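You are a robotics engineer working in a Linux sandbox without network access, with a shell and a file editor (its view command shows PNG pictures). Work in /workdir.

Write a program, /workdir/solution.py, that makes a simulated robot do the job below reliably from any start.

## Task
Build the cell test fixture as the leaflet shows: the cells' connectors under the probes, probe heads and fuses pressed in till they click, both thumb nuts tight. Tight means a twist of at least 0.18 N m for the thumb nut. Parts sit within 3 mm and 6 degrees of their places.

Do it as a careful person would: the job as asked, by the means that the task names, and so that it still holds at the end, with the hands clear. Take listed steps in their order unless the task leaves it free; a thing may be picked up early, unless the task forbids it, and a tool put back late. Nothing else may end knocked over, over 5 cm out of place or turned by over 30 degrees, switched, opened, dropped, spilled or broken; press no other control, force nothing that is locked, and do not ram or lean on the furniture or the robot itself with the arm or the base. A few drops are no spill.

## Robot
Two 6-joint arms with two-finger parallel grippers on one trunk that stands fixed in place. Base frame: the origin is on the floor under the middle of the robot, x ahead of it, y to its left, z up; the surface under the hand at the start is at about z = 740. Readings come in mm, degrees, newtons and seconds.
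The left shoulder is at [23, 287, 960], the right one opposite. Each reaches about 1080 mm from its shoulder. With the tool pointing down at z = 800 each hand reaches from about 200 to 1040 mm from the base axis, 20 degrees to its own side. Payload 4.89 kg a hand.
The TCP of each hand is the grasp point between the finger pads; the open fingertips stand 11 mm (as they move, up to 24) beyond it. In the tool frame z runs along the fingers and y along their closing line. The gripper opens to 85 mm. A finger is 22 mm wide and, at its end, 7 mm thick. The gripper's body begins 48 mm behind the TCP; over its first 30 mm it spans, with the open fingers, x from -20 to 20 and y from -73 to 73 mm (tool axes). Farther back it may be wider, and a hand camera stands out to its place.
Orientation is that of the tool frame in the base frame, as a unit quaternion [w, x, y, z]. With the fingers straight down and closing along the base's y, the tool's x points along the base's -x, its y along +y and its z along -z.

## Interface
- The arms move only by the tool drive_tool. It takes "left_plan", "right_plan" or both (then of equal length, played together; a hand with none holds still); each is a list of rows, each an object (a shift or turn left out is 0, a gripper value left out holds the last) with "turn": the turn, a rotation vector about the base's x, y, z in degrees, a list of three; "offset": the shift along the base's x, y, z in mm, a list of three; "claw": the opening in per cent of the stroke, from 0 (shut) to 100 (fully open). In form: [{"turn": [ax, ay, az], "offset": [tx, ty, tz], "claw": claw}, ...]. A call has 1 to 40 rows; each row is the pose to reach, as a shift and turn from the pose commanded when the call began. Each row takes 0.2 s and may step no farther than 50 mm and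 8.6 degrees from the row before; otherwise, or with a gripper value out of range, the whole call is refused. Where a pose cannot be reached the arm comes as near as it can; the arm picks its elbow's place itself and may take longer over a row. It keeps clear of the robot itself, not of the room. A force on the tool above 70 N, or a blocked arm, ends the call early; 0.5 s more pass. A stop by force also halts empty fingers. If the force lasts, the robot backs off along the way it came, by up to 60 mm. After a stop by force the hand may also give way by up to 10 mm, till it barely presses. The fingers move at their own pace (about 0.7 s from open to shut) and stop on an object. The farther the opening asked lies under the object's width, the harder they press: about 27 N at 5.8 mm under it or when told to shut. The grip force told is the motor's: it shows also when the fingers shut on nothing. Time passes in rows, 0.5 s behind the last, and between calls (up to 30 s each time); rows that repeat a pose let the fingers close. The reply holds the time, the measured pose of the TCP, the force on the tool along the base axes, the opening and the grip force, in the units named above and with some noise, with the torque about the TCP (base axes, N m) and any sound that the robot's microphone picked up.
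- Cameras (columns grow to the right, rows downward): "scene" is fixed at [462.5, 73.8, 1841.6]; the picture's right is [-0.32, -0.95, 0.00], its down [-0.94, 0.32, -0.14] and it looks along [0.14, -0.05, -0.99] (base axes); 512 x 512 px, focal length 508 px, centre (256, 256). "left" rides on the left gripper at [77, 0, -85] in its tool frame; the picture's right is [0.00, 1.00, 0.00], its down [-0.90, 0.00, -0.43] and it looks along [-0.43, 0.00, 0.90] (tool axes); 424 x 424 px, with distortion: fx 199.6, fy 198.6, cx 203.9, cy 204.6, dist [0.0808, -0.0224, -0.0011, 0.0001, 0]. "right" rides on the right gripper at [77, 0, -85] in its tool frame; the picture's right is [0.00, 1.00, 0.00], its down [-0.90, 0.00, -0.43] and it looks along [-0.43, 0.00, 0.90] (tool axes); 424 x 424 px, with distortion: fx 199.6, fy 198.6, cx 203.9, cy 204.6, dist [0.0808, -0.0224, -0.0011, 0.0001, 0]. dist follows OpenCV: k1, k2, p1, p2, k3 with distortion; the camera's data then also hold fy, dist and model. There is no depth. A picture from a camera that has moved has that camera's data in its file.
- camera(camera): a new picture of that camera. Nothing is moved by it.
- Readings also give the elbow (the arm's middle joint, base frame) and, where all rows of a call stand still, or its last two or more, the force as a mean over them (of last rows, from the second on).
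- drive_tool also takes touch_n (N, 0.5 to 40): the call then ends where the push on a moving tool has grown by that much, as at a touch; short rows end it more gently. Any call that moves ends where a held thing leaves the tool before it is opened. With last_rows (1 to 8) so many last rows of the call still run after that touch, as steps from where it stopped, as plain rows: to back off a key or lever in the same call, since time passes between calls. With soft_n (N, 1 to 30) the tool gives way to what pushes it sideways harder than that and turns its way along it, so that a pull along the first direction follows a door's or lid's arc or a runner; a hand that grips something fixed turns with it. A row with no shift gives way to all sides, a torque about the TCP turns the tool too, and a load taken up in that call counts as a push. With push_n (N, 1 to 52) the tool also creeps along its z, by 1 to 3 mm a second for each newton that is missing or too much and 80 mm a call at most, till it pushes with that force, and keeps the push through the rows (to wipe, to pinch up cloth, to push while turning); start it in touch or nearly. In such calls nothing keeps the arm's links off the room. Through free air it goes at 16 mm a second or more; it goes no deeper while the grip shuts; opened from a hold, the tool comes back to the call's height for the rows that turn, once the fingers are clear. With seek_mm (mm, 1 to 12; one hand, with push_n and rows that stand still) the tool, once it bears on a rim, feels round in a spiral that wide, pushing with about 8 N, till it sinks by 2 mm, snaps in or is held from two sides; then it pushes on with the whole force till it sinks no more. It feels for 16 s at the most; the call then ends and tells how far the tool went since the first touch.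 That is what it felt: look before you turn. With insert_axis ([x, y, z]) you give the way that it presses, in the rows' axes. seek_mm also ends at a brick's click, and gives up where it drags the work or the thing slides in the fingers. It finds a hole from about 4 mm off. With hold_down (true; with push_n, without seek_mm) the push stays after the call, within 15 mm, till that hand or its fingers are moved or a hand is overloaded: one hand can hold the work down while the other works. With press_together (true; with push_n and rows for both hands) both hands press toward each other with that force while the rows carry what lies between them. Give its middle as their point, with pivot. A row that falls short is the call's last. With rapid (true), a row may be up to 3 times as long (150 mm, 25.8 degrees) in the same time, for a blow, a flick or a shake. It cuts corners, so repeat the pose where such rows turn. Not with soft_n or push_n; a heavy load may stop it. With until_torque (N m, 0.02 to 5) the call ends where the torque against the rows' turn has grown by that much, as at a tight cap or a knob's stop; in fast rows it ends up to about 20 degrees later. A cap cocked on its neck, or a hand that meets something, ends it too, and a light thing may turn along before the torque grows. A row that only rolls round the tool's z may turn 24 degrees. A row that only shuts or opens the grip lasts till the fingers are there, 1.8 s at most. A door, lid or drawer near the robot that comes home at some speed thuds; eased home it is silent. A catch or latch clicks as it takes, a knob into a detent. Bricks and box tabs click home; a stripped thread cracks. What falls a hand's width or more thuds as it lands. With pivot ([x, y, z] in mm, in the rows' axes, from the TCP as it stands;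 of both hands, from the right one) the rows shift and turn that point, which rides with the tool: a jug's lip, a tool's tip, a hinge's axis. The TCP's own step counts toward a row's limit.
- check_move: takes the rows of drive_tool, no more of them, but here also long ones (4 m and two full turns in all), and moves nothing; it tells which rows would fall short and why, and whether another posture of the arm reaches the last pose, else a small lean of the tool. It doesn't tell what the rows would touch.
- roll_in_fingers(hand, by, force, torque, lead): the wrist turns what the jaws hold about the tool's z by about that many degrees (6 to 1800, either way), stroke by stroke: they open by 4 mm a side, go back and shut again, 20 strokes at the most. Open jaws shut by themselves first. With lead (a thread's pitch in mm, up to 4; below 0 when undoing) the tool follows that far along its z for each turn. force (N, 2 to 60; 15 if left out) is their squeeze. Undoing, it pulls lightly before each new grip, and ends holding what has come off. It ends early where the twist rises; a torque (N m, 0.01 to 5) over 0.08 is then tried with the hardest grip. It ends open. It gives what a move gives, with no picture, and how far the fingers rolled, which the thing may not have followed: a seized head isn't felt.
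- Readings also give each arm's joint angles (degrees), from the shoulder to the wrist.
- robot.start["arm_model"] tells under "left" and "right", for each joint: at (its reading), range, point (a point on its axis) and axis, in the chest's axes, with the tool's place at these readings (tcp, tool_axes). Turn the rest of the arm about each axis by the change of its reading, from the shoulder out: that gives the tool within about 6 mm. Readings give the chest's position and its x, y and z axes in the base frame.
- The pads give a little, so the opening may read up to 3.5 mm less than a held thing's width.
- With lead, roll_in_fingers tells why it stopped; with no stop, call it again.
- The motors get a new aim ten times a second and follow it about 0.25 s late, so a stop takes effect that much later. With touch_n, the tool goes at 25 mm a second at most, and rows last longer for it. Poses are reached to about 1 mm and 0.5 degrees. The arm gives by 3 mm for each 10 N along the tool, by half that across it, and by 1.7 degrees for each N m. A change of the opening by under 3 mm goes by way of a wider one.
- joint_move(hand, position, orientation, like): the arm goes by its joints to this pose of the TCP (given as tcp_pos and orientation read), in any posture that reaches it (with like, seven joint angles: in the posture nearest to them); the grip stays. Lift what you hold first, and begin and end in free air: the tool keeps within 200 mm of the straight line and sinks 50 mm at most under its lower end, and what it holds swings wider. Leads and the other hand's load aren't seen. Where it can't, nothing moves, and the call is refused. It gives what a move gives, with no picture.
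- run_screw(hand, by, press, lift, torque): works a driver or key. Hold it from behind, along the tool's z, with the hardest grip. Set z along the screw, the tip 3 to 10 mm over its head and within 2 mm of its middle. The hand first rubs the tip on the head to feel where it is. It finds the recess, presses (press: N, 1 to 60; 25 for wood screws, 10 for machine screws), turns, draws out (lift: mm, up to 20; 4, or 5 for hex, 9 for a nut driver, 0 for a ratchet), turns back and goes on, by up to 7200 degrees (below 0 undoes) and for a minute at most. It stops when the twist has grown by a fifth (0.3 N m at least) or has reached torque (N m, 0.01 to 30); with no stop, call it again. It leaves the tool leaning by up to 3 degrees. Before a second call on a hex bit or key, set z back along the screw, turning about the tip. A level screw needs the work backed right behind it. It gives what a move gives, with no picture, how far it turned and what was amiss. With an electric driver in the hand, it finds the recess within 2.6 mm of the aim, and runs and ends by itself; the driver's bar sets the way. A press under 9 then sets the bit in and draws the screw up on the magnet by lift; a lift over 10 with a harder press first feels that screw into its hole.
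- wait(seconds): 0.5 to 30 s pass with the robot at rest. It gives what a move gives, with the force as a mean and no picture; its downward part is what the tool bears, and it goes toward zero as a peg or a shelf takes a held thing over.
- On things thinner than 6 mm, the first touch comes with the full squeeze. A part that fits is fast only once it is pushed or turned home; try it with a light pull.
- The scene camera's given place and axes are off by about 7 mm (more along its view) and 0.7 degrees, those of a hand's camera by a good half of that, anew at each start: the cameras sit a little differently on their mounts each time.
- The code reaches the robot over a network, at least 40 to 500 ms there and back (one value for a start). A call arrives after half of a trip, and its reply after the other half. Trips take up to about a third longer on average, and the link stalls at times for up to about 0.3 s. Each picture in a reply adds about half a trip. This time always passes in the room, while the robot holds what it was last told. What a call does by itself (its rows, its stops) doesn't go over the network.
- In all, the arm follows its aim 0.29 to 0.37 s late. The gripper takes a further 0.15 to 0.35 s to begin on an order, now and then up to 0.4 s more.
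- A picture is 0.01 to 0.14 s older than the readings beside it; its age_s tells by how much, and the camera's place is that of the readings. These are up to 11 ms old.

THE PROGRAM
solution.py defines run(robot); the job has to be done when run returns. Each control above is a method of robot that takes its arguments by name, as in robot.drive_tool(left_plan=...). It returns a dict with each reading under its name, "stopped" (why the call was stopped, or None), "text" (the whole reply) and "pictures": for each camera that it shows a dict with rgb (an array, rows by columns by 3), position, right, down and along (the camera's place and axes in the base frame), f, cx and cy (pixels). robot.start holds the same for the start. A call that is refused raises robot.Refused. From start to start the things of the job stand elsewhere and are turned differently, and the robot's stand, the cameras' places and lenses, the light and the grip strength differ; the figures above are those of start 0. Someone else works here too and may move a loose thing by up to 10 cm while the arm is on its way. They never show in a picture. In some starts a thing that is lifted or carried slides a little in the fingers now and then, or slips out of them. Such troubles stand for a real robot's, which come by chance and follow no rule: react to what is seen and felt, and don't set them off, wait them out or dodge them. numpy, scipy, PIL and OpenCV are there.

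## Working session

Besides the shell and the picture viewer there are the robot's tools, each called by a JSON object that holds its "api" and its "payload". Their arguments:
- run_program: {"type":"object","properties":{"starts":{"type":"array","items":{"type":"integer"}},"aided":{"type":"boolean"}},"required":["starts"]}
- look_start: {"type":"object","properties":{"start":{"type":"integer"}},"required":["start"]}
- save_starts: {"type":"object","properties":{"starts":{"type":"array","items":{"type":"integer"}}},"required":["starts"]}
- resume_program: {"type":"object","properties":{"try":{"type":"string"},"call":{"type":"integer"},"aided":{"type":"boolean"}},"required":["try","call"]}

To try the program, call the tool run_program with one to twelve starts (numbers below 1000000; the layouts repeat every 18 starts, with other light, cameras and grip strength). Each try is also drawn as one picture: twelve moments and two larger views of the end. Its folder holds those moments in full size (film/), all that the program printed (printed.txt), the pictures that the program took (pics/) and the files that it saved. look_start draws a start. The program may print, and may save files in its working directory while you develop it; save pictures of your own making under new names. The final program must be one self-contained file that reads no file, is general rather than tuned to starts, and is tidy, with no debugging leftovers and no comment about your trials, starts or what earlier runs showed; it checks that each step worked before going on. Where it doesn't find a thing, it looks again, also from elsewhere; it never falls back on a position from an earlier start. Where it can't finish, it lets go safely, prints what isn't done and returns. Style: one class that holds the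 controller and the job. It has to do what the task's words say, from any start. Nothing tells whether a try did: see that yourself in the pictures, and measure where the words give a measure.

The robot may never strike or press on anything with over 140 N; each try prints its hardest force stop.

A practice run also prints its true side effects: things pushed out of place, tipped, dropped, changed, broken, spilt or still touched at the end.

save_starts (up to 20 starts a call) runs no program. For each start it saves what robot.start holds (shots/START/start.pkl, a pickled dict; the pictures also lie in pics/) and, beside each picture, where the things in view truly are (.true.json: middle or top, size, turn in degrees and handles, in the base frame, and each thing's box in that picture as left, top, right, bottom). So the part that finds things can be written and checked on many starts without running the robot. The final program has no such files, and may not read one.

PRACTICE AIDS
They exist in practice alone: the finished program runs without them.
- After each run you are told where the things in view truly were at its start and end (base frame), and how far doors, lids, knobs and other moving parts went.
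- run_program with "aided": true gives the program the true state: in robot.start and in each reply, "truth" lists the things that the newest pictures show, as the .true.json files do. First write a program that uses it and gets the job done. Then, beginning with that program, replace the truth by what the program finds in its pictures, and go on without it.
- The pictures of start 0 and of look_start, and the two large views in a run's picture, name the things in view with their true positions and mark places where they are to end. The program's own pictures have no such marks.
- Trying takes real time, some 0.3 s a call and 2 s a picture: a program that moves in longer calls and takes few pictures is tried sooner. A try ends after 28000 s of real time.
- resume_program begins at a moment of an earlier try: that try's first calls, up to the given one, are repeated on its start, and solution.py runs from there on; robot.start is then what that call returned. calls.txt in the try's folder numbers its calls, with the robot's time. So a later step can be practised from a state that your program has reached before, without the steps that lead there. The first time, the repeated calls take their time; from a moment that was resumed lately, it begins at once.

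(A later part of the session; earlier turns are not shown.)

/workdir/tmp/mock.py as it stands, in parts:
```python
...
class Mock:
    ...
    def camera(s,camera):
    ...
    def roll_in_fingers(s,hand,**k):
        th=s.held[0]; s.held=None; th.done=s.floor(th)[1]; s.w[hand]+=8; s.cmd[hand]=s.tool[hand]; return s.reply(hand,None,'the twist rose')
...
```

```bash
cd /workdir && cat tmp/mock.py; cat tmp/off.py; cat tmp/t_loc.py; cat tmp/loc.sh; cat tmp/show.sh; cat tmp/v.py; cat tmp/t_view.py; cat tmp/t_plan.py; cat tmp/t_s1.py; ls runs
```

```text
"""Crude stand-in for the robot: catches logic errors only."""
import sys,os,pickle,time,json,numpy as np,cv2
os.makedirs('/workdir/tmp/mockrun',exist_ok=True)
start=int(sys.argv[1]); pdrop=float(sys.argv[2]); seed=int(sys.argv[3]) if len(sys.argv)>3 else 0
d=f'/workdir/tmp/mockrun/{start}_{seed}'; os.makedirs(d,exist_ok=True); os.chdir(d)
import glob
exec('\n\n'.join(open(f).read() for f in sorted(glob.glob('/workdir/src/*.py'))+['/workdir/tmp/debug.py']))
sys.path.insert(0,'/workdir/tmp'); from data import truth
CAM=np.array([[0,-.9031,-.4295,77],[1,0,0,0],[0,-.4295,.9031,-85],[0,0,0,1.]])
COL=dict(brown=(150,108,73),white=(200,200,200),dark=(70,70,72),red=(208,68,66),yellow=(230,200,75),violet=(62,106,196),foil=(55,55,55),label=(220,220,220),brass=(225,190,70),bore=(60,45,20),green=(77,168,102),gap=(60,70,90),paper=(190,190,190),any=None)
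rng=np.random.default_rng(seed)
gx,gy=np.meshgrid(np.arange(424.),np.arange(424.))
Kc=np.array([[199.6,0,203.9],[0,198.6,204.6],[0,0,1]]); DIST=np.array([0.0808,-0.0224,-0.0011,0.0001,0])
RAYS=np.dstack([cv2.undistortPoints(np.dstack([gx,gy]).reshape(-1,1,2),Kc,DIST).reshape(424,424,2),np.ones((424,424))])
class Mock:
    class Refused(Exception): pass
    def __init__(s):
        s.start=pickle.load(open(f'/workdir/shots/{start%18}/start.pkl','rb')); s.r={k:v for k,v in s.start.items() if k not in('pictures','arm_model')}
        s.tool={h:shift(*s.r[h+'_tcp_pos'])@DOWN for h in SIDES}; s.cmd=dict(s.tool); s.w={h:85. for h in SIDES}; s.held=None; T=truth(start); s.things=[]
        for k in [BASE]+[k for k,_,_ in STEPS]:
            c=[t for t in T if t['name']==NAMES.get(k.name,k.name)]
            if c: T.remove(c[0]); p=shift(*c[0]['centre'][:2],c[0]['foot_top_z'][0])@turn(z=c[0]['yaw'])
            else: p=shift(rng.uniform(450,550),rng.uniform(-450,-380),740)
            s.things.append(SimpleNamespace(kind=k,pose=p,done=False))
        B=s.things[0].pose; s.B=B
        s.things+=[SimpleNamespace(kind=CELL_REST,pose=s.things[3].pose@shift(0,-43,-14)@turn(z=90)),SimpleNamespace(kind=LEAFLET,pose=shift(max(t.pose[0,3] for t in s.things[:5]+[s.things[7]])+95,150,740))]
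        for y in (-185,-285,-85,-385,-235):
            for x in (650,600,700,750,520):
                H=shift(x,y,740)@turn(z=-90)
                if all(distance(HOLDER.blocks,carry(inverse(H)@t.pose,t.kind.body))>25 for t in s.things): break
            else: continue
            break
        s.H=H; s.things.append(SimpleNamespace(kind=HOLDER,pose=H))
    def camera(s,camera):
        C=s.tool[camera]@CAM; rays=RAYS@C[:3,:3].T; eye=C[:3,3]
        t=np.where(rays[...,2]<0,(740-eye[2])/np.minimum(rays[...,2],-1e-6),1e9); P=eye+t[...,None]*rays
        im=np.where(((P[...,0]>250)&(P[...,0]<1200)&(np.abs(P[...,1])<720))[...,None],(52,103,155),(140,140,130)).astype(np.float32)
        v=SimpleNamespace(given=C,mount=np.zeros(6),focal=np.array([199.6,198.6]),centre=np.array([203.9,204.6]),dist=DIST)
        for blocks,pose in [(th.kind.blocks,th.pose) for th in s.things]+[([b._replace(tone='dark') for b in hand_shape(s.w[camera])[1:]],s.tool[camera])]:
            inv=inverse(pose); o=carry(inv,eye)
            for b in blocks:
                if b.tone=='any' or (blocks is LEAFLET.blocks and b.top==0) or (blocks is CELL_REST.blocks and b.tone=='foil'): continue
                px=project(v,carry(pose,hull(b))); lo=np.clip(px.min(0)-6,0,424).astype(int); hi=np.clip(px.max(0)+7,0,424).astype(int)
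                if (hi<=lo).any(): continue
                sl=np.s_[lo[1]:hi[1],lo[0]:hi[0]]; r=rays[sl]@inv[:3,:3].T; r[np.abs(r)<1e-9]=1e-9
                half=np.array([b.wide,b.deep,b.top-b.foot+.04])/2; q=o-[b.x,b.y,(b.top+b.foot)/2+(.05 if b.top==b.foot else 0)]
                a1,a2=(-half-q)/r,(half-q)/r; en,le=np.minimum(a1,a2),np.maximum(a1,a2)
                if b.round:
                    sq=(r[...,:2]**2).sum(-1); m=-(r[...,:2]*q[:2]).sum(-1)/sq; ins=m*m-((q[:2]**2).sum()-half[0]**2)/sq; sp=np.sign(ins)*np.sqrt(abs(ins)); en[...,:2]=(m-sp)[...,None]; le[...,:2]=(m+sp)[...,None]
                te=en.max(-1); hit=(te<le.min(-1))&(te>1)&(te<t[sl]); ax=en.argmax(-1)
                n=-np.eye(3)[ax]*np.sign(r)
                if b.round: rad=(q+te[...,None]*r)*[1,1,0]/half[0]; n=np.where((ax<2)[...,None],rad,n)
                col=np.array(COL[b.tone] if b.tone else ((190,190,190) if blocks is LEAFLET.blocks else (150,150,150) if b.top>b.foot else (35,35,35)))
                if blocks is LEAFLET.blocks:
                    L=q+te[...,None]*r+[b.x,b.y,0]; col=np.where(((abs(L[...,0]-45)<25)&(abs(L[...,1]+135)<45))[...,None],COL['brown'],col)
                im[sl][hit]=(col*(.55+.45*np.clip(n@pose[2,:3],0,1))[...,None])[hit]; t[sl][hit]=te[hit]
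        im=np.clip(cv2.GaussianBlur(im,(0,0),.8)+rng.normal(0,1.5,im.shape),0,255).astype(np.uint8); cv2.imwrite(f'{_R.n+1:03d}.png',im[...,::-1])
        tr=[dict(name=NAMES.get(th.kind.name,th.kind.name),centre=carry(th.pose,[0,0,th.kind.height/2]),yaw=yaw_of(th.pose),tilt=round(tilt_of(th.pose[:3,2]))) for th in s.things]
        return dict(truth=tr,pictures={camera:dict(rgb=im,position=eye,right=C[:3,0],down=C[:3,1],along=C[:3,2],f=199.6,fy=198.6,cx=203.9,cy=204.6,dist=DIST)})
    def floor(s,th):
        for k,seat,e in STEPS:
            if k is th.kind and length((s.B@seat-th.pose)[:2,3])<2 and th.pose[2,2]>.99: return (s.B@seat)[2,3],True
        if th.kind in PLUGS and th.pose[2,2]>.99 and min(length((s.H@shift(x)-th.pose)[:2,3]) for x in(-75,-25,25,75))<2: return 766-th.kind.blocks[0].foot,False
        pts=carry(th.pose,th.kind.body); z=740
        for o in s.things:
            if o is not th:
                for b in solids(o.kind.blocks):
                    L=carry(inverse(o.pose),pts); L[:,2]=b.top-.1
                    if o.pose[2,2]>.99 and distance([b],L)<0: z=max(z,o.pose[2,3]+b.top)
        return z+th.pose[2,3]-pts[:,2].min(),False
    def reply(s,h,stopped=None,text='',F=0):
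        T=s.tool[h]; x,y,z,w=Rotation.from_matrix(T[:3,:3]).as_quat()
        s.r.update({h+'_tcp_pos':list(T[:3,3]),h+'_orientation':[w,x,y,z],h+'_width':round(s.w[h],1),h+'_grasp_force':30 if s.held or s.w[h]==0 else 0,h+'_force':[0,0,F],'stopped':stopped,'text':text+(stopped or '')}); return dict(s.r)
    def carry_held(s,h):
        if s.held: s.held[0].pose=s.tool[h]@s.held[1]
    def drive_tool(s,left_plan=None,right_plan=None,push_n=None,**k):
        h='left' if left_plan else 'right'; rows=left_plan or right_plan; assert 1<=len(rows)<=40; c0=s.cmd[h]; prev=np.zeros(6); s.r['clock']+=.2*len(rows)+.8
        if push_n:
            d=(s.held[0].pose[2,3]-s.floor(s.held[0])[0]) if s.held else s.tool[h][2,3]-fingertip(s.w[h])-740
            go=min(d,len(rows)*.3*push_n); s.tool[h]=shift(z=-go)@s.tool[h]; s.carry_held(h); F=push_n*(go==d); s.cmd[h]=shift(z=-.47*F)@s.tool[h]
            return s.reply(h,None,'heard: snap' if s.held and F and s.floor(s.held[0])[1] and s.held[0].kind in PLUGS else '',F)
        for row in rows:
            if 'claw' in row:
                w=row['claw']*.85
                if s.held and w>s.w[h]:
                    th=s.held[0]; s.held=None; z,th.done=s.floor(th); th.pose[2,3]=z
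                if s.held: continue
                if w<s.w[h]:
                    for th in s.things:
                        if not th.kind.grips: continue
                        L=carry(inverse(s.tool[h])@th.pose,th.kind.body); m=(abs(L[:,0])<11)&(L[:,2]<fingertip(30))&(L[:,2]>-15)&(abs(L[:,1])<s.w[h]/2+1)
                        if m.sum()>2 and np.ptp(L[m,1])>w:
                            w=np.ptp(L[m,1]); s.held=[th,shift(y=-(L[m,1].max()+L[m,1].min())/2)@inverse(s.tool[h])@th.pose,rng.integers(3,25) if rng.random()<pdrop else -1]; break
                s.w[h]=w; continue
            v=np.r_[row['offset'],row['turn']]; assert length((v-prev)[:3])<=50 and length(turn_between(turn(*prev[3:]),turn(*v[3:])))<=8.6,(v,prev); prev=v
            T=turn(*v[3:])@c0; T[:3,3]=c0[:3,3]+v[:3]; s.cmd[h]=T; s.tool[h]=shift(*rng.normal(0,.4,3))@T; s.carry_held(h)
            for th in s.things:
                if not(s.held and th is s.held[0]):
                    L=carry(inverse(s.tool[h])@th.pose,th.kind.body); g=distance(hand_shape(s.w[h])+CAMERA_SHAPE,L[length(L)<300])
                    if g<-1.5: _log(f'!! MOCK COLLISION {th.kind.name} {g:.1f}')
            if s.held:
                s.held[2]-=1
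                if s.held[2]==0:
                    th=s.held[0]; s.held=None; s.w[h]=0; i=rng.integers(len(th.kind.stances))
                    th.pose=shift(*th.pose[:2,3]+rng.normal(0,12,2),900)@turn(z=rng.uniform(0,360))@th.kind.stances[i]; th.pose[2,3]=s.floor(th)[0]
                    _log(f'MOCK DROP {th.kind.name} stance {i} {_p(th.pose)}'); s.cmd[h]=s.tool[h]
                    return s.reply(h,'the held thing left the tool')
        return s.reply(h)
    def roll_in_fingers(s,hand,**k):
        th=s.held[0]; s.held=None; th.done=s.floor(th)[1]; s.w[hand]+=8; s.cmd[hand]=s.tool[hand]; return s.reply(hand,None,'the twist rose')
m=Mock(); t0=time.time(); run(m)
_print(start,seed,'done',sum(getattr(t,'done',0) for t in m.things),'calls',_R.n,f'clock {m.r["clock"]:.0f} real {time.time()-t0:.0f}')
"""Offline helpers: load the sources and a saved state."""
import glob,pickle,sys,os,json
exec('\n\n'.join(open(f).read() for f in sorted(glob.glob('/workdir/src/*.py'))))
def load_state(run,n):
    states,views=pickle.load(open(f'/workdir/runs/{run}/states.pkl','rb')); st=states[n]
    start=pickle.load(open('/workdir/shots/0/start.pkl','rb'))
    s=FixtureBuilder(SimpleNamespace(start=start))
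    for k in ('aims','mounts','levels','hand','outline','shoulders'): setattr(s,k,st[k])
    for t,d in zip(s.things,st['things']): vars(t).update(d)
    s.views=[SimpleNamespace(**dict(views[n],rgb=views[n]['rgb'],tones=tones_of(views[n]['rgb'].astype(np.float32)),blockers=[([Block(*b) for b in B],P) for B,P in views[n]['blockers']])) for n in st['views']]
    return s
def r(v,n=1): return ','.join(f'{x:.{n}f}' for x in np.ravel(v))
def p(q): return 'None' if q is None else f'({r(q[:3,3])} y{yaw_of(q):.1f} t{tilt_of(q[:3,2]):.1f})'
NAMES={'base':'fixture base','long nest':'long cell nest','short nest':'short cell nest','long cell':'long reference cell','short cell':'short reference cell','sleeve':'spacer sleeve','bar':'probe bar','bush':'clamp bush','red fuse':'red fuse plug','yellow fuse':'yellow fuse plug'}
_START=pickle.load(open('/workdir/shots/0/start.pkl','rb'))
def case_list(pattern='013_*'):
    out=[]
    for f in sorted(glob.glob(f'/workdir/runs/{pattern}/cases.pkl')):
        seen=set()
        for c in pickle.load(open(f,'rb')):
            if c['part'] is None: continue
            c['name']=f.split('/')[-2].replace('_start','s')+f"#{c['n']}"; c['again']=c['part'] in seen; seen.add(c['part']); out.append(c)
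    return out
def open_case(c):
    s=FixtureBuilder(SimpleNamespace(start=_START)); s.outline=c['outline']; s.levels=dict.fromkeys(SIDES,c['level'])
    for t,d in zip(s.things,c['things']): vars(t).update(d)
    views=[SimpleNamespace(**dict(v,rgb=v['rgb'],tones=tones_of(v['rgb'].astype(np.float32)),blockers=[([Block(*b) for b in B],P) for B,P in v['blockers']])) for v in c['views']]
    part=s.things[c['part']]; s.hand=views[0].hand
    cand=[t for T in c['truth'] for t in T if t['name']==NAMES.get(part.kind.name,part.kind.name)]
    others=[carry(t.pose,[0,0,t.kind.height/2]) for t in s.parts if t.kind is part.kind and t is not part and t.pose is not None]
    cand=[t for t in cand if all(length(o-t['centre'])>8 for o in others)]
    true=min(cand,key=lambda t:length(t['centre'][:2]-c['place'][:2]),default=None)
    return s,part,views,true
def crop(view,point,size=150,zoom=1,draw=None):
    im=view.rgb.astype(np.uint8)[...,::-1].copy(); u=project(view,np.array(point,float))
    k=zoom; M=np.array([[k,0,size*k/2-u[0]*k],[0,k,size*k/2-u[1]*k]]); im=cv2.warpAffine(im,M,(int(size*k),)*2,flags=cv2.INTER_CUBIC)
    if draw is not None:
        for q in project(view,draw): cv2.circle(im,tuple(np.round((q*k+M[:,2])*16).astype(int)),6,(255,0,255),-1,cv2.LINE_AA,4)
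    return im
def sheet(ims,k,f='/workdir/tmp/a.png'):
    ims=list(ims)
    while len(ims)%k: ims.append(ims[0]*0)
    cv2.imwrite(f,np.vstack([np.hstack(ims[i:i+k]) for i in range(0,len(ims),k)]))
exec(open('/workdir/tmp/off.py').read())
import time
pat=os.environ.get('PAT','013_*'); C=case_list(pat); ids=[int(a) for a in sys.argv[1:]] or range(len(C)); os.makedirs('/workdir/tmp/loc',exist_ok=True)
for i in ids:
    c=C[i]; s,part,views,true=open_case(c); kind=part.kind; t0=time.time()
    m=recognise(kind,views,s.blockers(part),np.array([*c['place'][:2],s.level()]),170,[s.base.pose@part.seat])
    pickle.dump(m and tuple(m),open(f'/workdir/tmp/loc/{c["name"]}.pkl','wb'))
    if m is None or true is None: print(i,kind.name,'t',true and true['tilt'],'NONE' if m is None else 'no truth',f'{time.time()-t0:.0f}s BAD'); continue
    d=length(carry(m.pose,[0,0,kind.height/2])-true['centre']); t=tilt_of(m.pose[:3,2]); dt=abs(t-true['tilt'])
    if kind.reversible: dt=min(dt,abs(180-t-true['tilt']))
    dy=wrapped((yaw_of(m.pose)-true['yaw'])*360/kind.symmetry)*kind.symmetry/360 if kind.symmetry and not 45<t<135 else 0
    print(i,kind.name,'t',true['tilt'],f'| sup {m.support:.2f} n {m.count} d {d:.1f} t{t:.0f} dy {dy:.0f} | {time.time()-t0:.0f}s','BAD' if d>2.6 or dt>4 or abs(dy)>5 else '',flush=True)
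cd /workdir; N=${1:-77}
(python3 tmp/t_loc.py $(seq 0 2 $N) > tmp/o1 2>&1 & python3 tmp/t_loc.py $(seq 1 2 $N) > tmp/o2 2>&1; wait); sort -n tmp/o1 tmp/o2 | grep -v 's $'; echo sup; grep -hv BAD tmp/o1 tmp/o2 | grep -o 'sup [0-9.]*' | sort | head -12 | cut -c5- | tr '\n' ' '; echo time; grep -ho '[0-9]*s' tmp/o1 tmp/o2 | sort -n | tail -12 | tr '\n' ' '
#!/bin/bash
# compact log: drops plain free moves
awk -v from="${2:-==}" 'index($0,from){on=1} on' $1/log.txt | grep -vE '^  #[0-9]+ . driv n[0-9]+ (-?[0-9.,-]+|claw100)  -> .* [0-9.]+ $' | grep -vE "touch_n.* [0-9.]+ $" | sed -e 's/ T [-0-9.,]* w/ w/' -e 's/0.0,0.0,0.0 //' -e 's/ t0.0)/)/g' -e 's/ tilt 0$//' | cut -c1-${3:-170}
import sys; sys.path.insert(0,'/workdir/tmp')
import cv2,numpy as np,glob
# v.py RUN call1 call2 ... : contact sheet of pictures (by CALL number); optional crop=x0,y0,size
run=sys.argv[1]; ims=[]; crop=None
calls=[int(l.split()[0].rstrip(':.')) for l in open(f'{run}/calls.txt') if 'camera' in l]
files=sorted(f for f in glob.glob(f'{run}/pics/*.png') if not f.split('/')[-1].startswith('000'))
calls=calls[-len(files):]
args=[a for a in sys.argv[2:] if not a.startswith('crop')]
for a in sys.argv[2:]:
    if a.startswith('crop'): crop=[int(v) for v in a[5:].split(',')]
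S=480 if len(args)>2 else 600
for n in args:
    im=cv2.imread(files[calls.index(int(n))])
    if crop: im=im[crop[1]:crop[1]+crop[2],crop[0]:crop[0]+crop[2]]
    im=cv2.resize(im,(S,S),interpolation=cv2.INTER_CUBIC); cv2.putText(im,n,(5,20),0,0.7,(0,0,255),2); ims.append(im)
k=2 if len(ims) in (1,2,4) else 3
while len(ims)%k: ims.append(ims[0]*0)
cv2.imwrite('/workdir/tmp/a.png',np.vstack([np.hstack(ims[i:i+k]) for i in range(0,len(ims),k)]))
exec(open('/workdir/tmp/off.py').read())
C=case_list(os.environ.get('PAT','013_*')); ims=[]
for i in map(int,sys.argv[1:]):
    c=C[i]; s,part,views,true=open_case(c); size=200 if part.kind.radius>25 else 100
    f=f'/workdir/tmp/loc/{c["name"]}.pkl'; m=pickle.load(open(f,'rb')) if os.path.exists(f) else None
    for v in views[:3]:
        pts=None if not m else carry(m[0],trace(v,part.kind,m[0],3,s.blockers(part)).points)
        im=crop(v,true['centre'] if true else c['place'],size,240/size,pts if pts is not None and len(pts) else None); cv2.putText(im,f"{i}",(3,14),0,.5,(0,255,255),1); ims.append(im)
sheet(ims,6)
from lib import *
for s in map(int,sys.argv[1:]):
    st=pickle.load(open(f'shots/{s}/start.pkl','rb')); b=FixtureBuilder(SimpleNamespace(start=st)); T=truth(s); t0=time.time()
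    for th in b.things:
        c=[t for t in T if t['name']==NAMES.get(th.kind.name,th.kind.name)]
        if c: T.remove(c[0]); th.pose=shift(*c[0]['centre'][:2],c[0]['foot_top_z'][0])@turn(z=c[0]['yaw'])
    out=[]
    for p in b.parts:
        if p.pose is None: out.append('?'); continue
        m=b.choose_move(p,alike(p.kind,b.base.pose@p.seat),(0,) if p.kind is NUT else (0,-10,10,-20,20,-30,30),p.entry)
        o=f"{m.hand[0]}{tilt_of(-m.grasp[:3,2]):.0f}/{m.cost:.0f}" if m else 'X'
        if m is None:
            p.pose=shift(500,0,740); m=b.choose_move(p,alike(p.kind,b.base.pose@p.seat),(0,) if p.kind is NUT else (0,-10,10,-20,20,-30,30),p.entry); o+='' if m else '!!'
        out.append(p.kind.name[:2]+p.kind.name.split()[-1][:2]+':'+o); p.pose=b.base.pose@p.seat
    print(s,f'{time.time()-t0:.0f}s',' '.join(out))
exec(open('/workdir/tmp/off.py').read())
st=pickle.load(open('runs/013_start1/states.pkl','rb'))[0]; s=load_state('013_start1',min(st)); part=s.parts[0]; pts=s.obstacles(part)
print(p(s.leaflet.pose),p(s.rest.pose),p(part.pose))
for hand in ['left']:
  for flip in (0,180):
    for ang in range(-60,61,10):
        g=grasp_on(part.kind,flip,48.6,ang,[np.eye(4)]); T=part.pose@g; arm=s.arm(T,hand)
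        gaps={t.kind.name:round(s.clearance(shift(z=3)@T,62.6,carry(t.pose,t.kind.body),hand),1) for t in s.things if t is not part and t.pose is not None}
        k=min(gaps,key=gaps.get)
        print(hand,flip,ang,'spare %.0f %.0f spin %.0f'%(arm.spare,s.arm(shift(z=50)@T,hand).spare,coordinates(T,arm.heading)[5]-arm.heading),k,gaps[k],'%.0f'%s.strain(hand,T,62.6,pts,50))
c=case_list('013_start1')[0]; _,_,views,_=open_case(c)
C=case_list(); ims=[crop(v,c['place'],420,1) for v in views[:2]]
for i,k in((17,0),(46,1)):
    s2,part,views,true=open_case(C[i]); pose=s2.rest.pose; v=max(views,key=lambda v:-length(project(v,pose[:3,3])-[204,150]))
    g=np.arange(-100,100,200/420); P=np.dstack([*np.meshgrid(g,-g),np.full((420,420),14.)]); u=project(v,carry(pose,P)).astype(np.float32)
    im=cv2.remap(v.rgb[...,::-1].copy(),u,None,cv2.INTER_CUBIC)
    for t in range(-100,101,20): q=int((t+100)*2.1); cv2.line(im,(q,0),(q,420),(0,0,255) if t==0 else (0,160,160),1); cv2.line(im,(0,q),(420,q),(0,0,255) if t==0 else (0,160,160),1)
    ims.append(im)
sheet(ims,4)
002_start1
003_start4
004_start4
005_start4
006_start4
007_start4
008_start18
008_start19
008_start20
008_start21
008_start22
008_start23
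008_start24
008_start25
008_start26
009_start3
010_start3
011_start3
011_start8
012_start0
012_start2
012_start5
012_start8
013_start1
013_start10
013_start4
013_start6
013_start7
013_start9
```

View /workdir/start0/pics/000_scene.png

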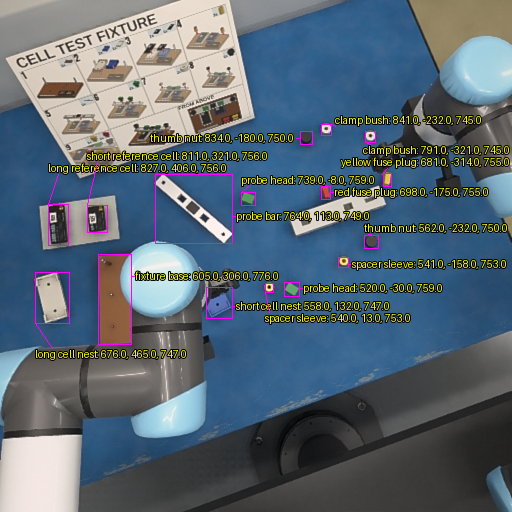

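```bash
cd /workdir && ls runs/012_start2 && bash tmp/show.sh runs/012_start2 == 150 | head -150
```

```text
calls.txt
film
film.png
fits.pkl
log.txt
pics
printed.txt
solution.py
states.pkl
== long nest at #65 t=155.5 cpu 32
  PLAN left cost 15 w 48.6 lean 0 from (725.1,484.5,740.0 y22.2)
  #70 l driv n2 claw74  -> 723.5,486.3,807.8 F -0.4,-0.1,-0.2 w 62.5 0.1 
    fit long nest v[71] (724.4,483.2,739.9 y25.3) sup 0.66 d(tool) -0.88,-1.16,0.15 rot -0.0,0.0,-3.1 err -1.6,5.2,-0.1 yaw -0.7
    search long nest span 20 0.95 (727.4,477.6,740.0 y24.7)
    fit long nest v[71] (727.2,477.4,740.2 y25.3) sup 0.87 d(tool) -0.05,-0.33,-0.17 rot -0.0,0.0,-0.6 err 1.2,-0.6,0.2 yaw -0.7
    fit long nest v[73] (727.2,477.6,740.2 y25.3) sup 0.93 d(tool) 0.13,0.13,-0.08 rot 0.0,-0.0,-0.0 err 1.2,-0.4,0.2 yaw -0.7
  #76 l driv n2 claw0  -> 728.0,476.7,763.6 F 0.1,0.4,0.0 w 48.5 32.8 
  PLACE base (-45.0,9.5,18.0 y0.0)
    HOLD long nest v[78] (728.8,478.1,795.9 y24.9 t0.4) sup 0.84 d(tool) -0.14,0.70,-0.21 rot -0.0,-0.4,0.6 err 0.8,-0.9,-0.2 yaw -0.1
    HOLD long nest v[82] (703.2,181.8,793.1 y86.3 t0.2) sup 0.90 d(tool) 0.07,-1.30,-0.07 rot -0.0,-0.1,0.0 err 1.2,-0.2,0.1 yaw -0.7
    fit base v[82] (715.5,226.9,740.8 y86.2) sup 0.97 d(tool) 0.06,0.06,-0.63 rot -0.0,-0.0,0.0 err 0.5,-0.1,0.8 yaw 0.2
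    HOLD long nest v[84] (703.4,183.3,773.5 y86.3 t0.1) sup 0.91 d(tool) -0.20,0.03,0.08 rot -0.0,0.1,-0.0 err 1.4,-0.7,0.5 yaw -0.7
    fit base v[84] (715.5,227.0,740.8 y86.2) sup 0.96 d(tool) 0.02,0.13,0.01 rot -0.0,-0.0,0.0 err 0.5,0.0,0.8 yaw 0.2
  #86 l driv n14 {'push_n': 5} -> 704.9,183.2,781.5 F 0.3,0.5,5.4 w 48.5 32.7 
  #87 l driv n2 claw66  -> 704.9,183.2,781.5 F -0.4,0.1,0.3 w 56.5 0.0 
    fit long nest v[89] (703.5,182.7,758.2 y86.2) sup 0.88 d(tool) -0.53,-0.04,0.62 rot 0.0,-0.0,-0.1 err 0.5,-0.3,0.2 yaw -0.8
  LEFT -0.5
== short nest at #89 t=198.8 cpu 34
  PLAN left cost 57 w 48.6 lean 20 from (1005.9,546.4,740.0 y-33.7)
  #92 l driv n2 claw74  -> 1003.9,543.7,812.3 F -0.3,0.9,-0.7 w 62.3 0.1 
    fit short nest v[93] (1004.8,546.5,739.9 y-33.0) sup 0.27 d(tool) 0.48,1.03,-0.08 rot -0.2,-0.0,-0.7 err 11.8,-4.5,-0.1 yaw 89.0
    search short nest span 20 0.80 (993.5,550.5,740.0 y58.8)
    fit short nest v[93] (993.1,549.1,740.8 y58.0) sup 0.88 d(tool) 1.09,-0.39,-1.20 rot 0.3,0.0,0.7 err 0.1,-1.9,0.8 yaw 0.0
!! take: it is not quite where it was
  PLAN left cost 39 w 48.6 lean 10 from (993.1,549.1,740.8 y-122.0)
    fit short nest v[95] (993.1,550.6,741.3 y-122.1) sup 0.93 d(tool) 0.68,1.29,-0.69 rot 0.0,-0.0,0.1 err 0.1,-0.4,1.3 yaw -0.1
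    fit short nest v[97] (992.6,550.6,741.2 y-122.1) sup 0.89 d(tool) 0.44,-0.27,0.01 rot 0.0,-0.0,0.0 err -0.4,-0.4,1.2 yaw -0.1
  #100 l driv n2 claw0  -> 991.6,551.5,766.4 F 0.0,0.5,0.3 w 49.6 32.7 
  PLACE base (22.6,24.5,18.0 y180.0)
    HOLD short nest v[102] (991.2,550.3,795.7 y-122.1 t0.6) sup 0.85 d(tool) -0.03,-0.25,-0.24 rot 0.0,0.7,0.0 err -0.8,0.2,1.7 yaw -0.1
    HOLD short nest v[104] (695.9,250.7,792.1 y-93.6 t0.1) sup 0.83 d(tool) 0.03,-0.27,-0.36 rot -0.0,-0.0,-0.0 err -1.1,-0.3,1.1 yaw -0.6
    fit base v[104] (715.1,227.1,740.4 y86.2) sup 0.94 d(tool) 0.50,0.06,0.37 rot 0.0,-0.0,0.0 err 0.1,0.1,0.4 yaw 0.2
    HOLD short nest v[106] (691.3,251.2,776.5 y-94.1 t0.2) sup 0.86 d(tool) 0.14,-0.00,-0.21 rot -0.0,-0.1,0.0 err -0.7,-0.9,1.5 yaw -0.1 tilt 1
    fit base v[106] (714.8,227.1,740.5 y86.2) sup 0.94 d(tool) 0.21,0.01,-0.21 rot -0.0,0.0,-0.0 err -0.2,0.1,0.5 yaw 0.2
  #109 l driv n14 {'push_n': 5} -> 690.1,252.0,784.3 F -1.6,0.3,4.1 w 49.6 33.0 
  #110 l driv n2 claw68  -> 690.1,252.0,784.4 F -0.1,-0.1,-0.7 w 58.4 0.1 
    fit short nest v[112] (691.6,251.1,759.7 y-93.6) sup 0.93 d(tool) 0.07,-0.29,-1.22 rot -0.0,-0.0,-0.2 err -0.4,-0.9,1.7 yaw -0.6
  LEFT 1.4
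== long cell at #112 t=233.2 cpu 37
  PLAN left cost 5 w 36.6 lean 0 from (871.1,461.6,754.0 y5.0)
  #114 l driv n2 claw60  -> 869.8,462.6,814.5 F -0.2,0.4,-0.1 w 50.3 0.0 
    fit long cell v[115] (871.5,459.5,754.7 y3.0) sup 0.96 d(tool) -0.20,-2.16,-0.71 rot 0.0,0.0,2.0 err 1.5,-0.5,0.3 yaw 0.0
    fit long cell v[117] (871.4,459.6,754.8 y3.0) sup 0.98 d(tool) 0.05,0.12,-0.12 rot 0.0,-0.0,0.0 err 1.4,-0.4,0.4 yaw 0.0
  #120 l driv n2 claw0  -> 870.6,459.1,777.5 F 0.4,-0.1,0.6 w 37.3 32.9 
  PLACE table (552.5,-52.5,740.2 y-30.0)
    HOLD long cell v[122] (869.4,457.9,796.5 y2.5 t0.4) sup 0.93 d(tool) 0.49,-0.37,0.04 rot 0.0,-0.4,0.5 err 0.4,-0.1,0.1 yaw -0.5
    HOLD long cell v[126] (554.0,-52.4,795.6 y-30.0 t0.1) sup 0.94 d(tool) -0.51,0.30,-0.40 rot 0.0,0.1,0.0 err 1.0,-0.4,0.2 yaw 0.0 tilt 1
    HOLD long cell v[128] (552.6,-53.2,751.3 y-30.0 t0.3) sup 0.89 d(tool) 0.23,0.26,0.09 rot 0.0,0.2,-0.0 err 1.6,-0.2,-0.1 yaw 0.0 tilt 1
  #131 l driv n9 {'push_n': 5} -> 552.4,-53.0,763.6 F -0.9,0.9,4.5 w 36.8 32.6 
  #132 l driv n2 claw53  -> 552.4,-53.0,763.7 F -0.6,-0.1,-0.3 w 45.8 0.1 
  LEFT 1.0
  PLAN right cost 24 w 36.6 lean 0 from (552.5,-52.5,740.2 y-30.0)
  #139 r driv n2 claw60  -> 550.8,-51.8,806.1 F 1.0,0.0,0.1 w 51.0 0.1 
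    fit long cell v[140] (550.6,-52.4,739.5 y-29.8) sup 0.87 d(tool) -1.72,0.92,0.71 rot -0.0,0.0,-0.2 err -1.4,0.6,-0.9 yaw 0.2
    fit long cell v[142] (550.4,-52.0,739.1 y-30.5) sup 0.86 d(tool) -0.35,-0.29,0.43 rot 0.0,0.0,0.7 err -1.6,1.0,-1.3 yaw -0.5
  #145 r driv n2 claw0  -> 551.0,-52.2,763.2 F 0.3,-0.8,2.7 w 37.6 32.3 
  PLACE base (-45.0,9.5,27.0 y90.0)
    HOLD long cell v[147] (551.0,-51.9,795.9 y-30.4 t0.9) sup 0.83 d(tool) 0.65,-0.19,-0.81 rot 0.0,0.9,-0.1 err -1.0,1.1,-0.5 yaw -0.4
    HOLD long cell v[151] (704.5,182.9,795.8 y176.6 t0.6) sup 0.94 d(tool) -0.68,-0.47,-0.64 rot -0.0,0.2,-0.3 err 1.5,-1.1,-0.6 yaw -0.4 tilt 1
    fit base v[151] (715.3,226.9,740.5 y86.2) sup 0.96 d(tool) -0.50,-0.25,-0.02 rot -0.0,0.0,-0.0 err 0.3,-0.1,0.5 yaw 0.2
    HOLD long cell v[153] (703.2,183.4,782.8 y176.1 t0.2) sup 0.90 d(tool) 0.25,0.16,-0.26 rot -0.0,0.2,-0.1 err 2.2,-0.6,0.4 yaw 0.1 tilt 1
    fit base v[153] (715.6,226.9,740.5 y86.2) sup 0.99 d(tool) -0.25,0.09,0.05 rot err 0.6,-0.1,0.5 yaw 0.2
  #157 r driv n12 {'push_n': 5} -> 702.8,182.6,790.7 F 1.1,-0.9,6.0 w 37.6 32.1 
  #158 r driv n2 claw54  -> 702.8,182.6,790.7 F 0.8,0.6,-0.6 w 46.0 0.1 
    fit long cell v[160] (703.7,181.9,767.4 y175.8) sup 0.82 d(tool) -0.63,-0.69,0.15 rot 0.0,-0.0,0.4 err 1.7,-1.1,-0.0 yaw -0.2
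  LEFT 0.8
== short cell at #160 t=306.9 cpu 41
  PLAN left cost 7 w 37.8 lean 0 from (875.8,373.5,754.0 y2.6)
  #166 l driv n2 claw61  -> 875.6,373.8,818.7 F -0.3,0.6,-0.4 w 52.0 0.1 
    fit short cell v[167] (876.5,373.6,754.7 y3.2) sup 0.96 d(tool) -0.73,0.11,-0.73 rot -0.0,0.0,-0.6 err 1.5,-0.4,0.3 yaw 0.2
    fit short cell v[169] (876.2,373.3,755.0 y3.1) sup 0.94 d(tool) 0.30,-0.27,-0.24 rot -0.0,0.0,0.1 err 1.2,-0.7,0.6 yaw 0.1
  #173 l driv n2 claw0  -> 876.9,373.3,776.7 F -1.3,0.3,-0.3 w 37.9 32.6 
  PLACE table (547.5,-37.5,740.2 y-30.0)
    HOLD short cell v[175] (875.8,372.5,796.7 y2.6 t0.7) sup 0.94 d(tool) -0.36,-0.57,0.03 rot 0.0,-0.5,0.3 err 1.8,-0.5,0.3 yaw -0.4
    HOLD short cell v[179] (547.4,-36.6,795.1 y-30.2 t0.1) sup 0.93 d(tool) -0.26,0.49,0.01 rot 0.0,0.2,0.2 err 1.4,-0.6,0.7 yaw -0.2 tilt 1
    HOLD short cell v[181] (549.3,-37.3,748.4 y-29.7 t0.1) sup 0.93 d(tool) -0.08,-0.03,0.07 rot 0.0,0.1,-0.0 err 1.3,-0.3,-0.0 yaw -0.7 tilt 1
  #184 l driv n9 {'push_n': 5} -> 548.1,-36.9,762.8 F -1.6,1.0,4.3 w 37.9 33.3 
  #185 l driv n2 claw54  -> 548.1,-36.9,762.9 F -0.2,-0.6,0.1 w 46.1 0.1 
  LEFT 0.8
  PLAN right cost 46 w 37.8 lean 10 from (547.5,-37.5,740.2 y-30.0)
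  #192 r driv n2 claw61  -> 546.7,-40.2,816.6 F -0.1,0.6,-0.4 w 52.0 0.1 
    fit short cell v[193] (546.9,-36.2,740.8 y-30.1) sup 0.86 d(tool) -1.23,-0.83,-0.35 rot 0.0,0.0,0.1 err -0.1,-0.2,0.4 yaw -0.1
    fit short cell v[195] (546.3,-35.8,740.3 y-30.1) sup 0.78 d(tool) -0.64,-0.03,0.57 rot -0.0,-0.0,-0.0 err -0.7,0.2,-0.1 yaw -0.1
  #197 r driv n2 claw0  -> 547.7,-36.8,764.5 F -0.2,0.0,-0.6 w 38.1 32.9 
  PLACE base (22.6,24.5,27.0 y90.0)
    HOLD short cell v[199] (546.1,-34.8,796.3 y-30.1 t1.5) sup 0.91 d(tool) -0.44,-0.17,-0.13 rot -0.0,1.5,0.1 err -1.0,0.2,-0.1 yaw -0.1
    HOLD short cell v[204] (694.1,251.4,793.9 y175.9 t0.3) sup 0.83 d(tool) -1.25,-0.58,0.08 rot -0.0,-0.4,0.1 err 2.1,-0.6,0.5 yaw -0.1 tilt 1
    fit base v[204] (715.3,226.9,739.8 y86.2) sup 0.90 d(tool) 0.45,-0.06,0.59 rot -0.0,-0.0,-0.1 err 0.3,-0.1,-0.2 yaw 0.2
    HOLD short cell v[206] (692.7,250.7,781.1 y176.4 t0.9) sup 0.80 d(tool) -0.51,0.30,0.22 rot -0.0,-0.6,-0.0 err 2.7,-1.3,-0.3 yaw -0.6 tilt 1
    fit base v[206] (715.4,226.9,740.0 y86.2) sup 0.90 d(tool) -0.13,0.02,-0.10 rot err 0.4,-0.1,-0.0 yaw 0.2
  #208 r driv n12 {'push_n': 5} -> 688.6,251.4,791.9 F 2.5,1.0,4.1 w 38.1 32.6 
  #209 r driv n2 claw54  -> 688.7,251.4,792.0 F -0.3,-0.7,0.2 w 46.1 0.1 
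    fit short cell v[211] (693.4,250.4,766.6 y176.3) sup 0.85 d(tool) -0.95,-0.61,0.53 rot -0.0,-0.0,-0.1 err 3.4,-0.6,-0.8 yaw -0.7
  LEFT 1.0
== sleeve at #211 t=389.6 cpu 45
  PLAN left cost 13 w 18 lean 0 from (600.3,171.9,740.0 y0.0)
  #217 l driv n2 claw38  -> 601.6,170.8,817.0 F 0.2,-1.1,-0.6 w 32.1 0.0 
    fit sleeve v[218] (601.6,170.7,740.1 y-0.0) sup 0.92 d(tool) -1.33,-1.17,-0.14 rot -0.0,-0.0,-0.0 err 1.6,-0.3,0.1 yaw 0.0
    fit sleeve v[220] (601.4,170.8,740.2 y-0.0) sup 0.93 d(tool) 0.28,0.09,-0.08 rot 0.0,-0.0,0.0 err 1.4,-0.2,0.2 yaw 0.0
  #222 l driv n2 claw0  -> 601.8,171.8,776.3 F 0.0,0.3,-0.2 w 16.8 32.8 
  PLACE base (90.0,42.5,18.0 y-90.0)
    HOLD sleeve v[224] (603.3,171.7,796.1 y-0.3 t0.2) sup 1.00 d(tool) -0.70,-0.25,-0.13 rot 0.0,0.1,-0.0 err 1.2,-0.3,0.1 yaw 0.0
    HOLD sleeve v[227] (680.0,319.0,836.4 y-3.7 t0.1) sup 0.94 d(tool) -0.00,-0.35,-0.05 rot 0.0,0.1,-0.0 err 1.0,-0.1,0.4 yaw 0.0
    fit base v[227] (714.8,226.8,740.5 y86.3) sup 0.86 d(tool) 0.51,-0.16,-0.55 rot -0.0,0.0,-0.1 err -0.2,-0.2,0.5 yaw 0.3
    HOLD sleeve v[229] (679.3,318.4,823.2 y-3.7 t0.3) sup 0.92 d(tool) -0.03,-0.11,-0.06 rot 0.0,-0.2,-0.0 err 1.3,-0.7,0.2 yaw 0.0
    fit base v[229] (715.1,226.6,740.4 y86.1) sup 0.89 d(tool) -0.25,-0.20,0.08 rot 0.0,-0.0,0.1 err 0.1,-0.4,0.4 yaw 0.1
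  #232 l driv n40 {'push_n': 5} -> 679.2,319.4,794.3 F -1.1,-0.1,4.4 w 16.8 33.4 
  #233 l driv n2 claw29  -> 679.1,319.4,794.4 F -0.3,0.7,-0.1 w 24.8 0.1 
    fit sleeve v[235] (678.6,319.0,758.4 y-3.9) sup 0.88 d(tool) 0.13,-0.26,0.01 rot 0.0,-0.0,-0.0 err 0.6,-1.0,0.4 yaw 0.0
  LEFT 0.0
== sleeve at #235 t=433.1 cpu 50
  PLAN left cost 11 w 18 lean 0 from (557.6,183.7,740.0 y0.0)
  #239 l driv n2 claw38  -> 557.7,184.4,817.6 F 0.9,0.1,-0.8 w 31.5 0.0 
    fit sleeve v[240] (558.1,182.8,740.1 y-0.0) sup 0.95 d(tool) -0.43,-0.93,-0.07 rot 0.0,-0.0,-0.0 err 1.1,-0.2,0.1 yaw 0.0
    fit sleeve v[242] (557.8,183.0,740.1 y-0.0) sup 0.93 d(tool) 0.29,0.18,-0.06 rot -0.0,-0.0,0.0 err 0.8,-0.0,0.1 yaw 0.0
  #245 l driv n2 claw0  -> 557.3,182.2,776.6 F 0.0,0.3,0.4 w 16.9 32.6 
  PLACE base (-90.0,42.5,18.0 y-150.0)
    HOLD sleeve v[247] (555.7,181.2,794.0 y-0.1 t0.2) sup 1.00 d(tool) -0.21,-0.05,-0.13 rot 0.0,-0.2,0.0 err 0.7,0.1,-0.0 yaw 0.0
    HOLD sleeve v[250] (669.8,139.0,834.3 y-63.8 t0.6) sup 1.00 d(tool) 0.22,0.44,-0.07 rot 0.0,-0.3,0.0 err 0.7,-0.9,0.3 yaw 0.0
    fit base v[250] (715.9,226.8,740.6 y86.2) sup 0.95 d(tool) -0.17,0.80,-0.19 rot -0.0,-0.0,-0.1 err 0.9,-0.2,0.6 yaw 0.2
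    HOLD sleeve v[252] (667.4,139.9,821.9 y-63.6 t0.1) sup 0.86 d(tool) 0.02,0.38,-0.08 rot -0.0,-0.1,-0.0 err 1.4,-0.1,0.9 yaw 0.0
    fit base v[252] (716.0,226.9,740.6 y86.2) sup 0.95 d(tool) 0.03,0.14,0.04 rot -err 1.0,-0.1,0.6 yaw 0.2
  #256 l driv n40 {'push_n': 5} -> 667.0,139.6,794.6 F -1.0,0.2,3.9 w 16.9 33.1 
  #257 l driv n2 claw29  -> 667.1,139.5,794.7 F 0.2,-0.6,0.5 w 24.9 0.0 
    fit sleeve v[259] (667.3,140.0,758.6 y-63.8) sup 0.86 d(tool) 0.17,-0.18,0.02 rot -0.0,-0.0,-0.0 err 0.3,-0.0,0.6 yaw 0.0
  LEFT -0.2
== bar at #259 t=471.2 cpu 55
  PLAN left cost 9 w 28 lean 0 from (873.2,136.9,740.2 y-104.8)
  #263 l driv n2 claw49  -> 873.5,138.1,816.2 F 0.6,1.0,-0.2 w 41.5 0.0 
    fit bar v[264] (873.6,137.8,739.7 y-104.9) sup 0.93 d(tool) -0.98,-0.17,0.48 rot 0.0,-0.0,0.0 err 0.6,-0.2,-0.3 yaw -0.9
    fit bar v[266] (873.5,137.9,739.4 y-104.8) sup 0.89 d(tool) -0.07,0.18,0.34 rot -0.0,0.0,-0.0 err 0.5,-0.1,-0.6 yaw -0.8
  #270 l driv n2 claw0  -> 873.3,138.3,764.8 F 0.5,-0.3,1.0 w 28.0 32.5 
  PLACE base (0.0,42.5,44.0 y0.0)
    HOLD bar v[272] (872.8,138.0,797.1 y-105.4 t1.4) sup 0.85 d(tool) 0.33,-1.02,-0.76 rot 0.0,-1.2,0.2 err 0.8,-1.2,0.1 yaw -0.4
    HOLD bar v[276] (675.7,229.0,835.7 y86.6 t4.1) sup 0.61 d(tool) 0.02,1.13,-1.08 rot 0.0,4.2,-0.6 err 0.6,0.4,0.6 yaw 0.6 tilt 1
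    fit base v[276] (715.5,226.5,740.2 y86.2) sup 0.95 d(tool) -0.39,-0.41,0.33 rot 0.0,-0.0,-0.0 err 0.5,-0.5,0.2 yaw 0.2
    HOLD bar v[278] (673.1,229.6,820.4 y86.5 t1.4) sup 0.74 d(tool) 0.94,0.30,-0.10 rot 0.0,1.5,-0.4 err 0.1,1.4,1.4 yaw 0.5 tilt 3
    fit base v[278] (715.5,226.8,740.4 y86.2) sup 0.95 d(tool) 0.27,-0.03,-0.17 rot 0.0,-0.0,0.0 err 0.5,-0.2,0.4 yaw 0.2
  #283 l driv n29 {'push_n': 5} -> 672.6,229.7,835.3 F -3.6,5.1,4.5 w 28.0 32.4 
  #284 l driv n8 {'push_n': 9} -> 672.6,229.9,835.0 F -5.1,6.5,7.3 w 28.0 33.1 
  #285 l driv n8 {'push_n': 9, 'seek_mm': 2} -> 672.0,231.3,824.6 F -0.3,0.8,0.9 w 28.0 32.6 the left tool went since the first touch: [-1.0, 1.6, -10
  #286 l driv n8 {'push_n': 9, 'seek_mm': 4} -> 671.9,232.2,808.6 F 0.0,-0.3,0.7 w 28.0 33.6 the left tool went since the first touch: [0.0, 0.9, -16.
  #287 l driv n2 claw42  -> 671.9,232.2,808.6 F 0.2,0.1,0.2 w 36.5 0.0 
    fit bar v[289] (672.7,229.2,783.8 y86.0) sup 0.87 d(tool) -0.38,-0.43,0.64 rot 0.0,-0.0,0.2 err 0.7,-0.8,-0.2 yaw -0.0
  LEFT 0.7
== probe head at #289 t=523.6 cpu 57
  PLAN left cost 25 w 20 lean 0 from (763.9,-141.0,740.0 y-72.4)
    fit probe head v[294] (764.5,-142.7,739.7 y-70.5) sup 0.86 d(tool) -1.77,0.10,0.33 rot -0.0,0.0,-1.9 err 0.5,-0.7,-0.5 yaw -3.5
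    fit probe head v[296] (764.5,-143.1,739.2 y-70.2) sup 0.84 d(tool) -0.39,-0.16,0.46 rot -0.0,-0.0,-0.3 err 0.5,-1.1,-1.0 yaw -3.2
```

```bash
cd /workdir && cat runs/012_start2/printed.txt | tail -20 | cut -c1-600; grep -n "roll" runs/012_start2/log.txt | cut -c1-400; grep -n "roll" runs/012_start2/calls.txt | cut -c1-200; sed -n 425,445p runs/012_start2/calls.txt | cut -c1-160
```

```text
527:  #436 l roll n1  {'by': 1800, 'torque': 0.26, 'lead': 1.25} -> 676.9,319.8,841.0 F -0.3,-0.2,0.4 T 0.02,0.01,0.00 w 41.8 0.0 fingers rolled: 1040.0 | strokes: 7
528:  #437 l roll n1  {'by': 1800, 'torque': 0.26, 'lead': 1.25} -> 677.2,318.6,838.2 F 0.2,0.6,0.5 T 0.02,0.03,0.01 w 41.8 0.1 fingers rolled: 900.0 | strokes: 6
529:  #438 l roll n1  {'by': 1800, 'torque': 0.26, 'lead': 1.25} -> 676.3,319.6,838.0 F 0.0,0.2,-1.1 T -0.01,0.02,-0.01 w 41.8 0.1 fingers rolled: 202.0 | strokes: 4 | stopped: the twist at the wrist rose to the torque asked for
560:  #463 r roll n1  {'by': 1800, 'torque': 0.26, 'lead': 1.25} -> 667.2,140.4,840.9 F 0.7,-0.6,-0.8 T -0.03,-0.03,-0.04 w 41.6 0.1 fingers rolled: 1040.0 | strokes: 7
561:  #464 r roll n1  {'by': 1800, 'torque': 0.26, 'lead': 1.25} -> 666.4,140.0,838.4 F 0.0,0.0,0.4 T 0.02,-0.02,0.00 w 41.6 0.1 fingers rolled: 900.0 | strokes: 6
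562:  #465 r roll n1  {'by': 1800, 'torque': 0.26, 'lead': 1.25} -> 666.3,139.9,837.3 F 0.0,0.7,-0.3 T 0.02,-0.01,0.00 w 41.6 0.1 fingers rolled: 305.0 | strokes: 4 | stopped: the twist at the wrist rose to the torque asked for
436:436 815.0 s roll_in_fingers
437:437 878.7 s roll_in_fingers
438:438 913.6 s roll_in_fingers
463:463 1013.6 s roll_in_fingers
464:464 1077.5 s roll_in_fingers
465:465 1115.8 s roll_in_fingers
425 734.6 s drive_tool
426 734.8 s camera
427 736.4 s drive_tool
428 739.1 s drive_tool
429 739.2 s camera
430 740.6 s drive_tool
431 740.7 s camera
432 742.1 s drive_tool
433 743.2 s drive_tool
434 744.4 s drive_tool
435 747.9 s drive_tool
436 815.0 s roll_in_fingers
437 878.7 s roll_in_fingers
438 913.6 s roll_in_fingers
439 915.5 s drive_tool
440 916.7 s drive_tool
441 916.8 s camera
442 918.9 s drive_tool
443 921.5 s drive_tool
444 924.3 s drive_tool
445 926.2 s drive_tool
```

```bash
cd /workdir && cat > solution.py <<'EOF'
import numpy as np
def run(robot):
    def show(tag, o):
        print(tag, o.get('right_tcp_pos'), o.get('right_wrist_torque'), [l for l in o['text'].split('\n') if not l.startswith(('clock','left_','right_','chest'))])
    def truth():
        o = robot.camera(camera='right')
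        for t in o.get('truth', []):
            if t['name'] in ('fixture base', 'thumb nut'): print('   ', {k: v for k, v in t.items() if k != 'box'})
    truth()
    for tq in (0.26, 0.35, 0.5):
        show(tq, robot.roll_in_fingers(hand='right', by=60, torque=tq, lead=1.25))
        truth()
EOF
```

```text
(no output)
```

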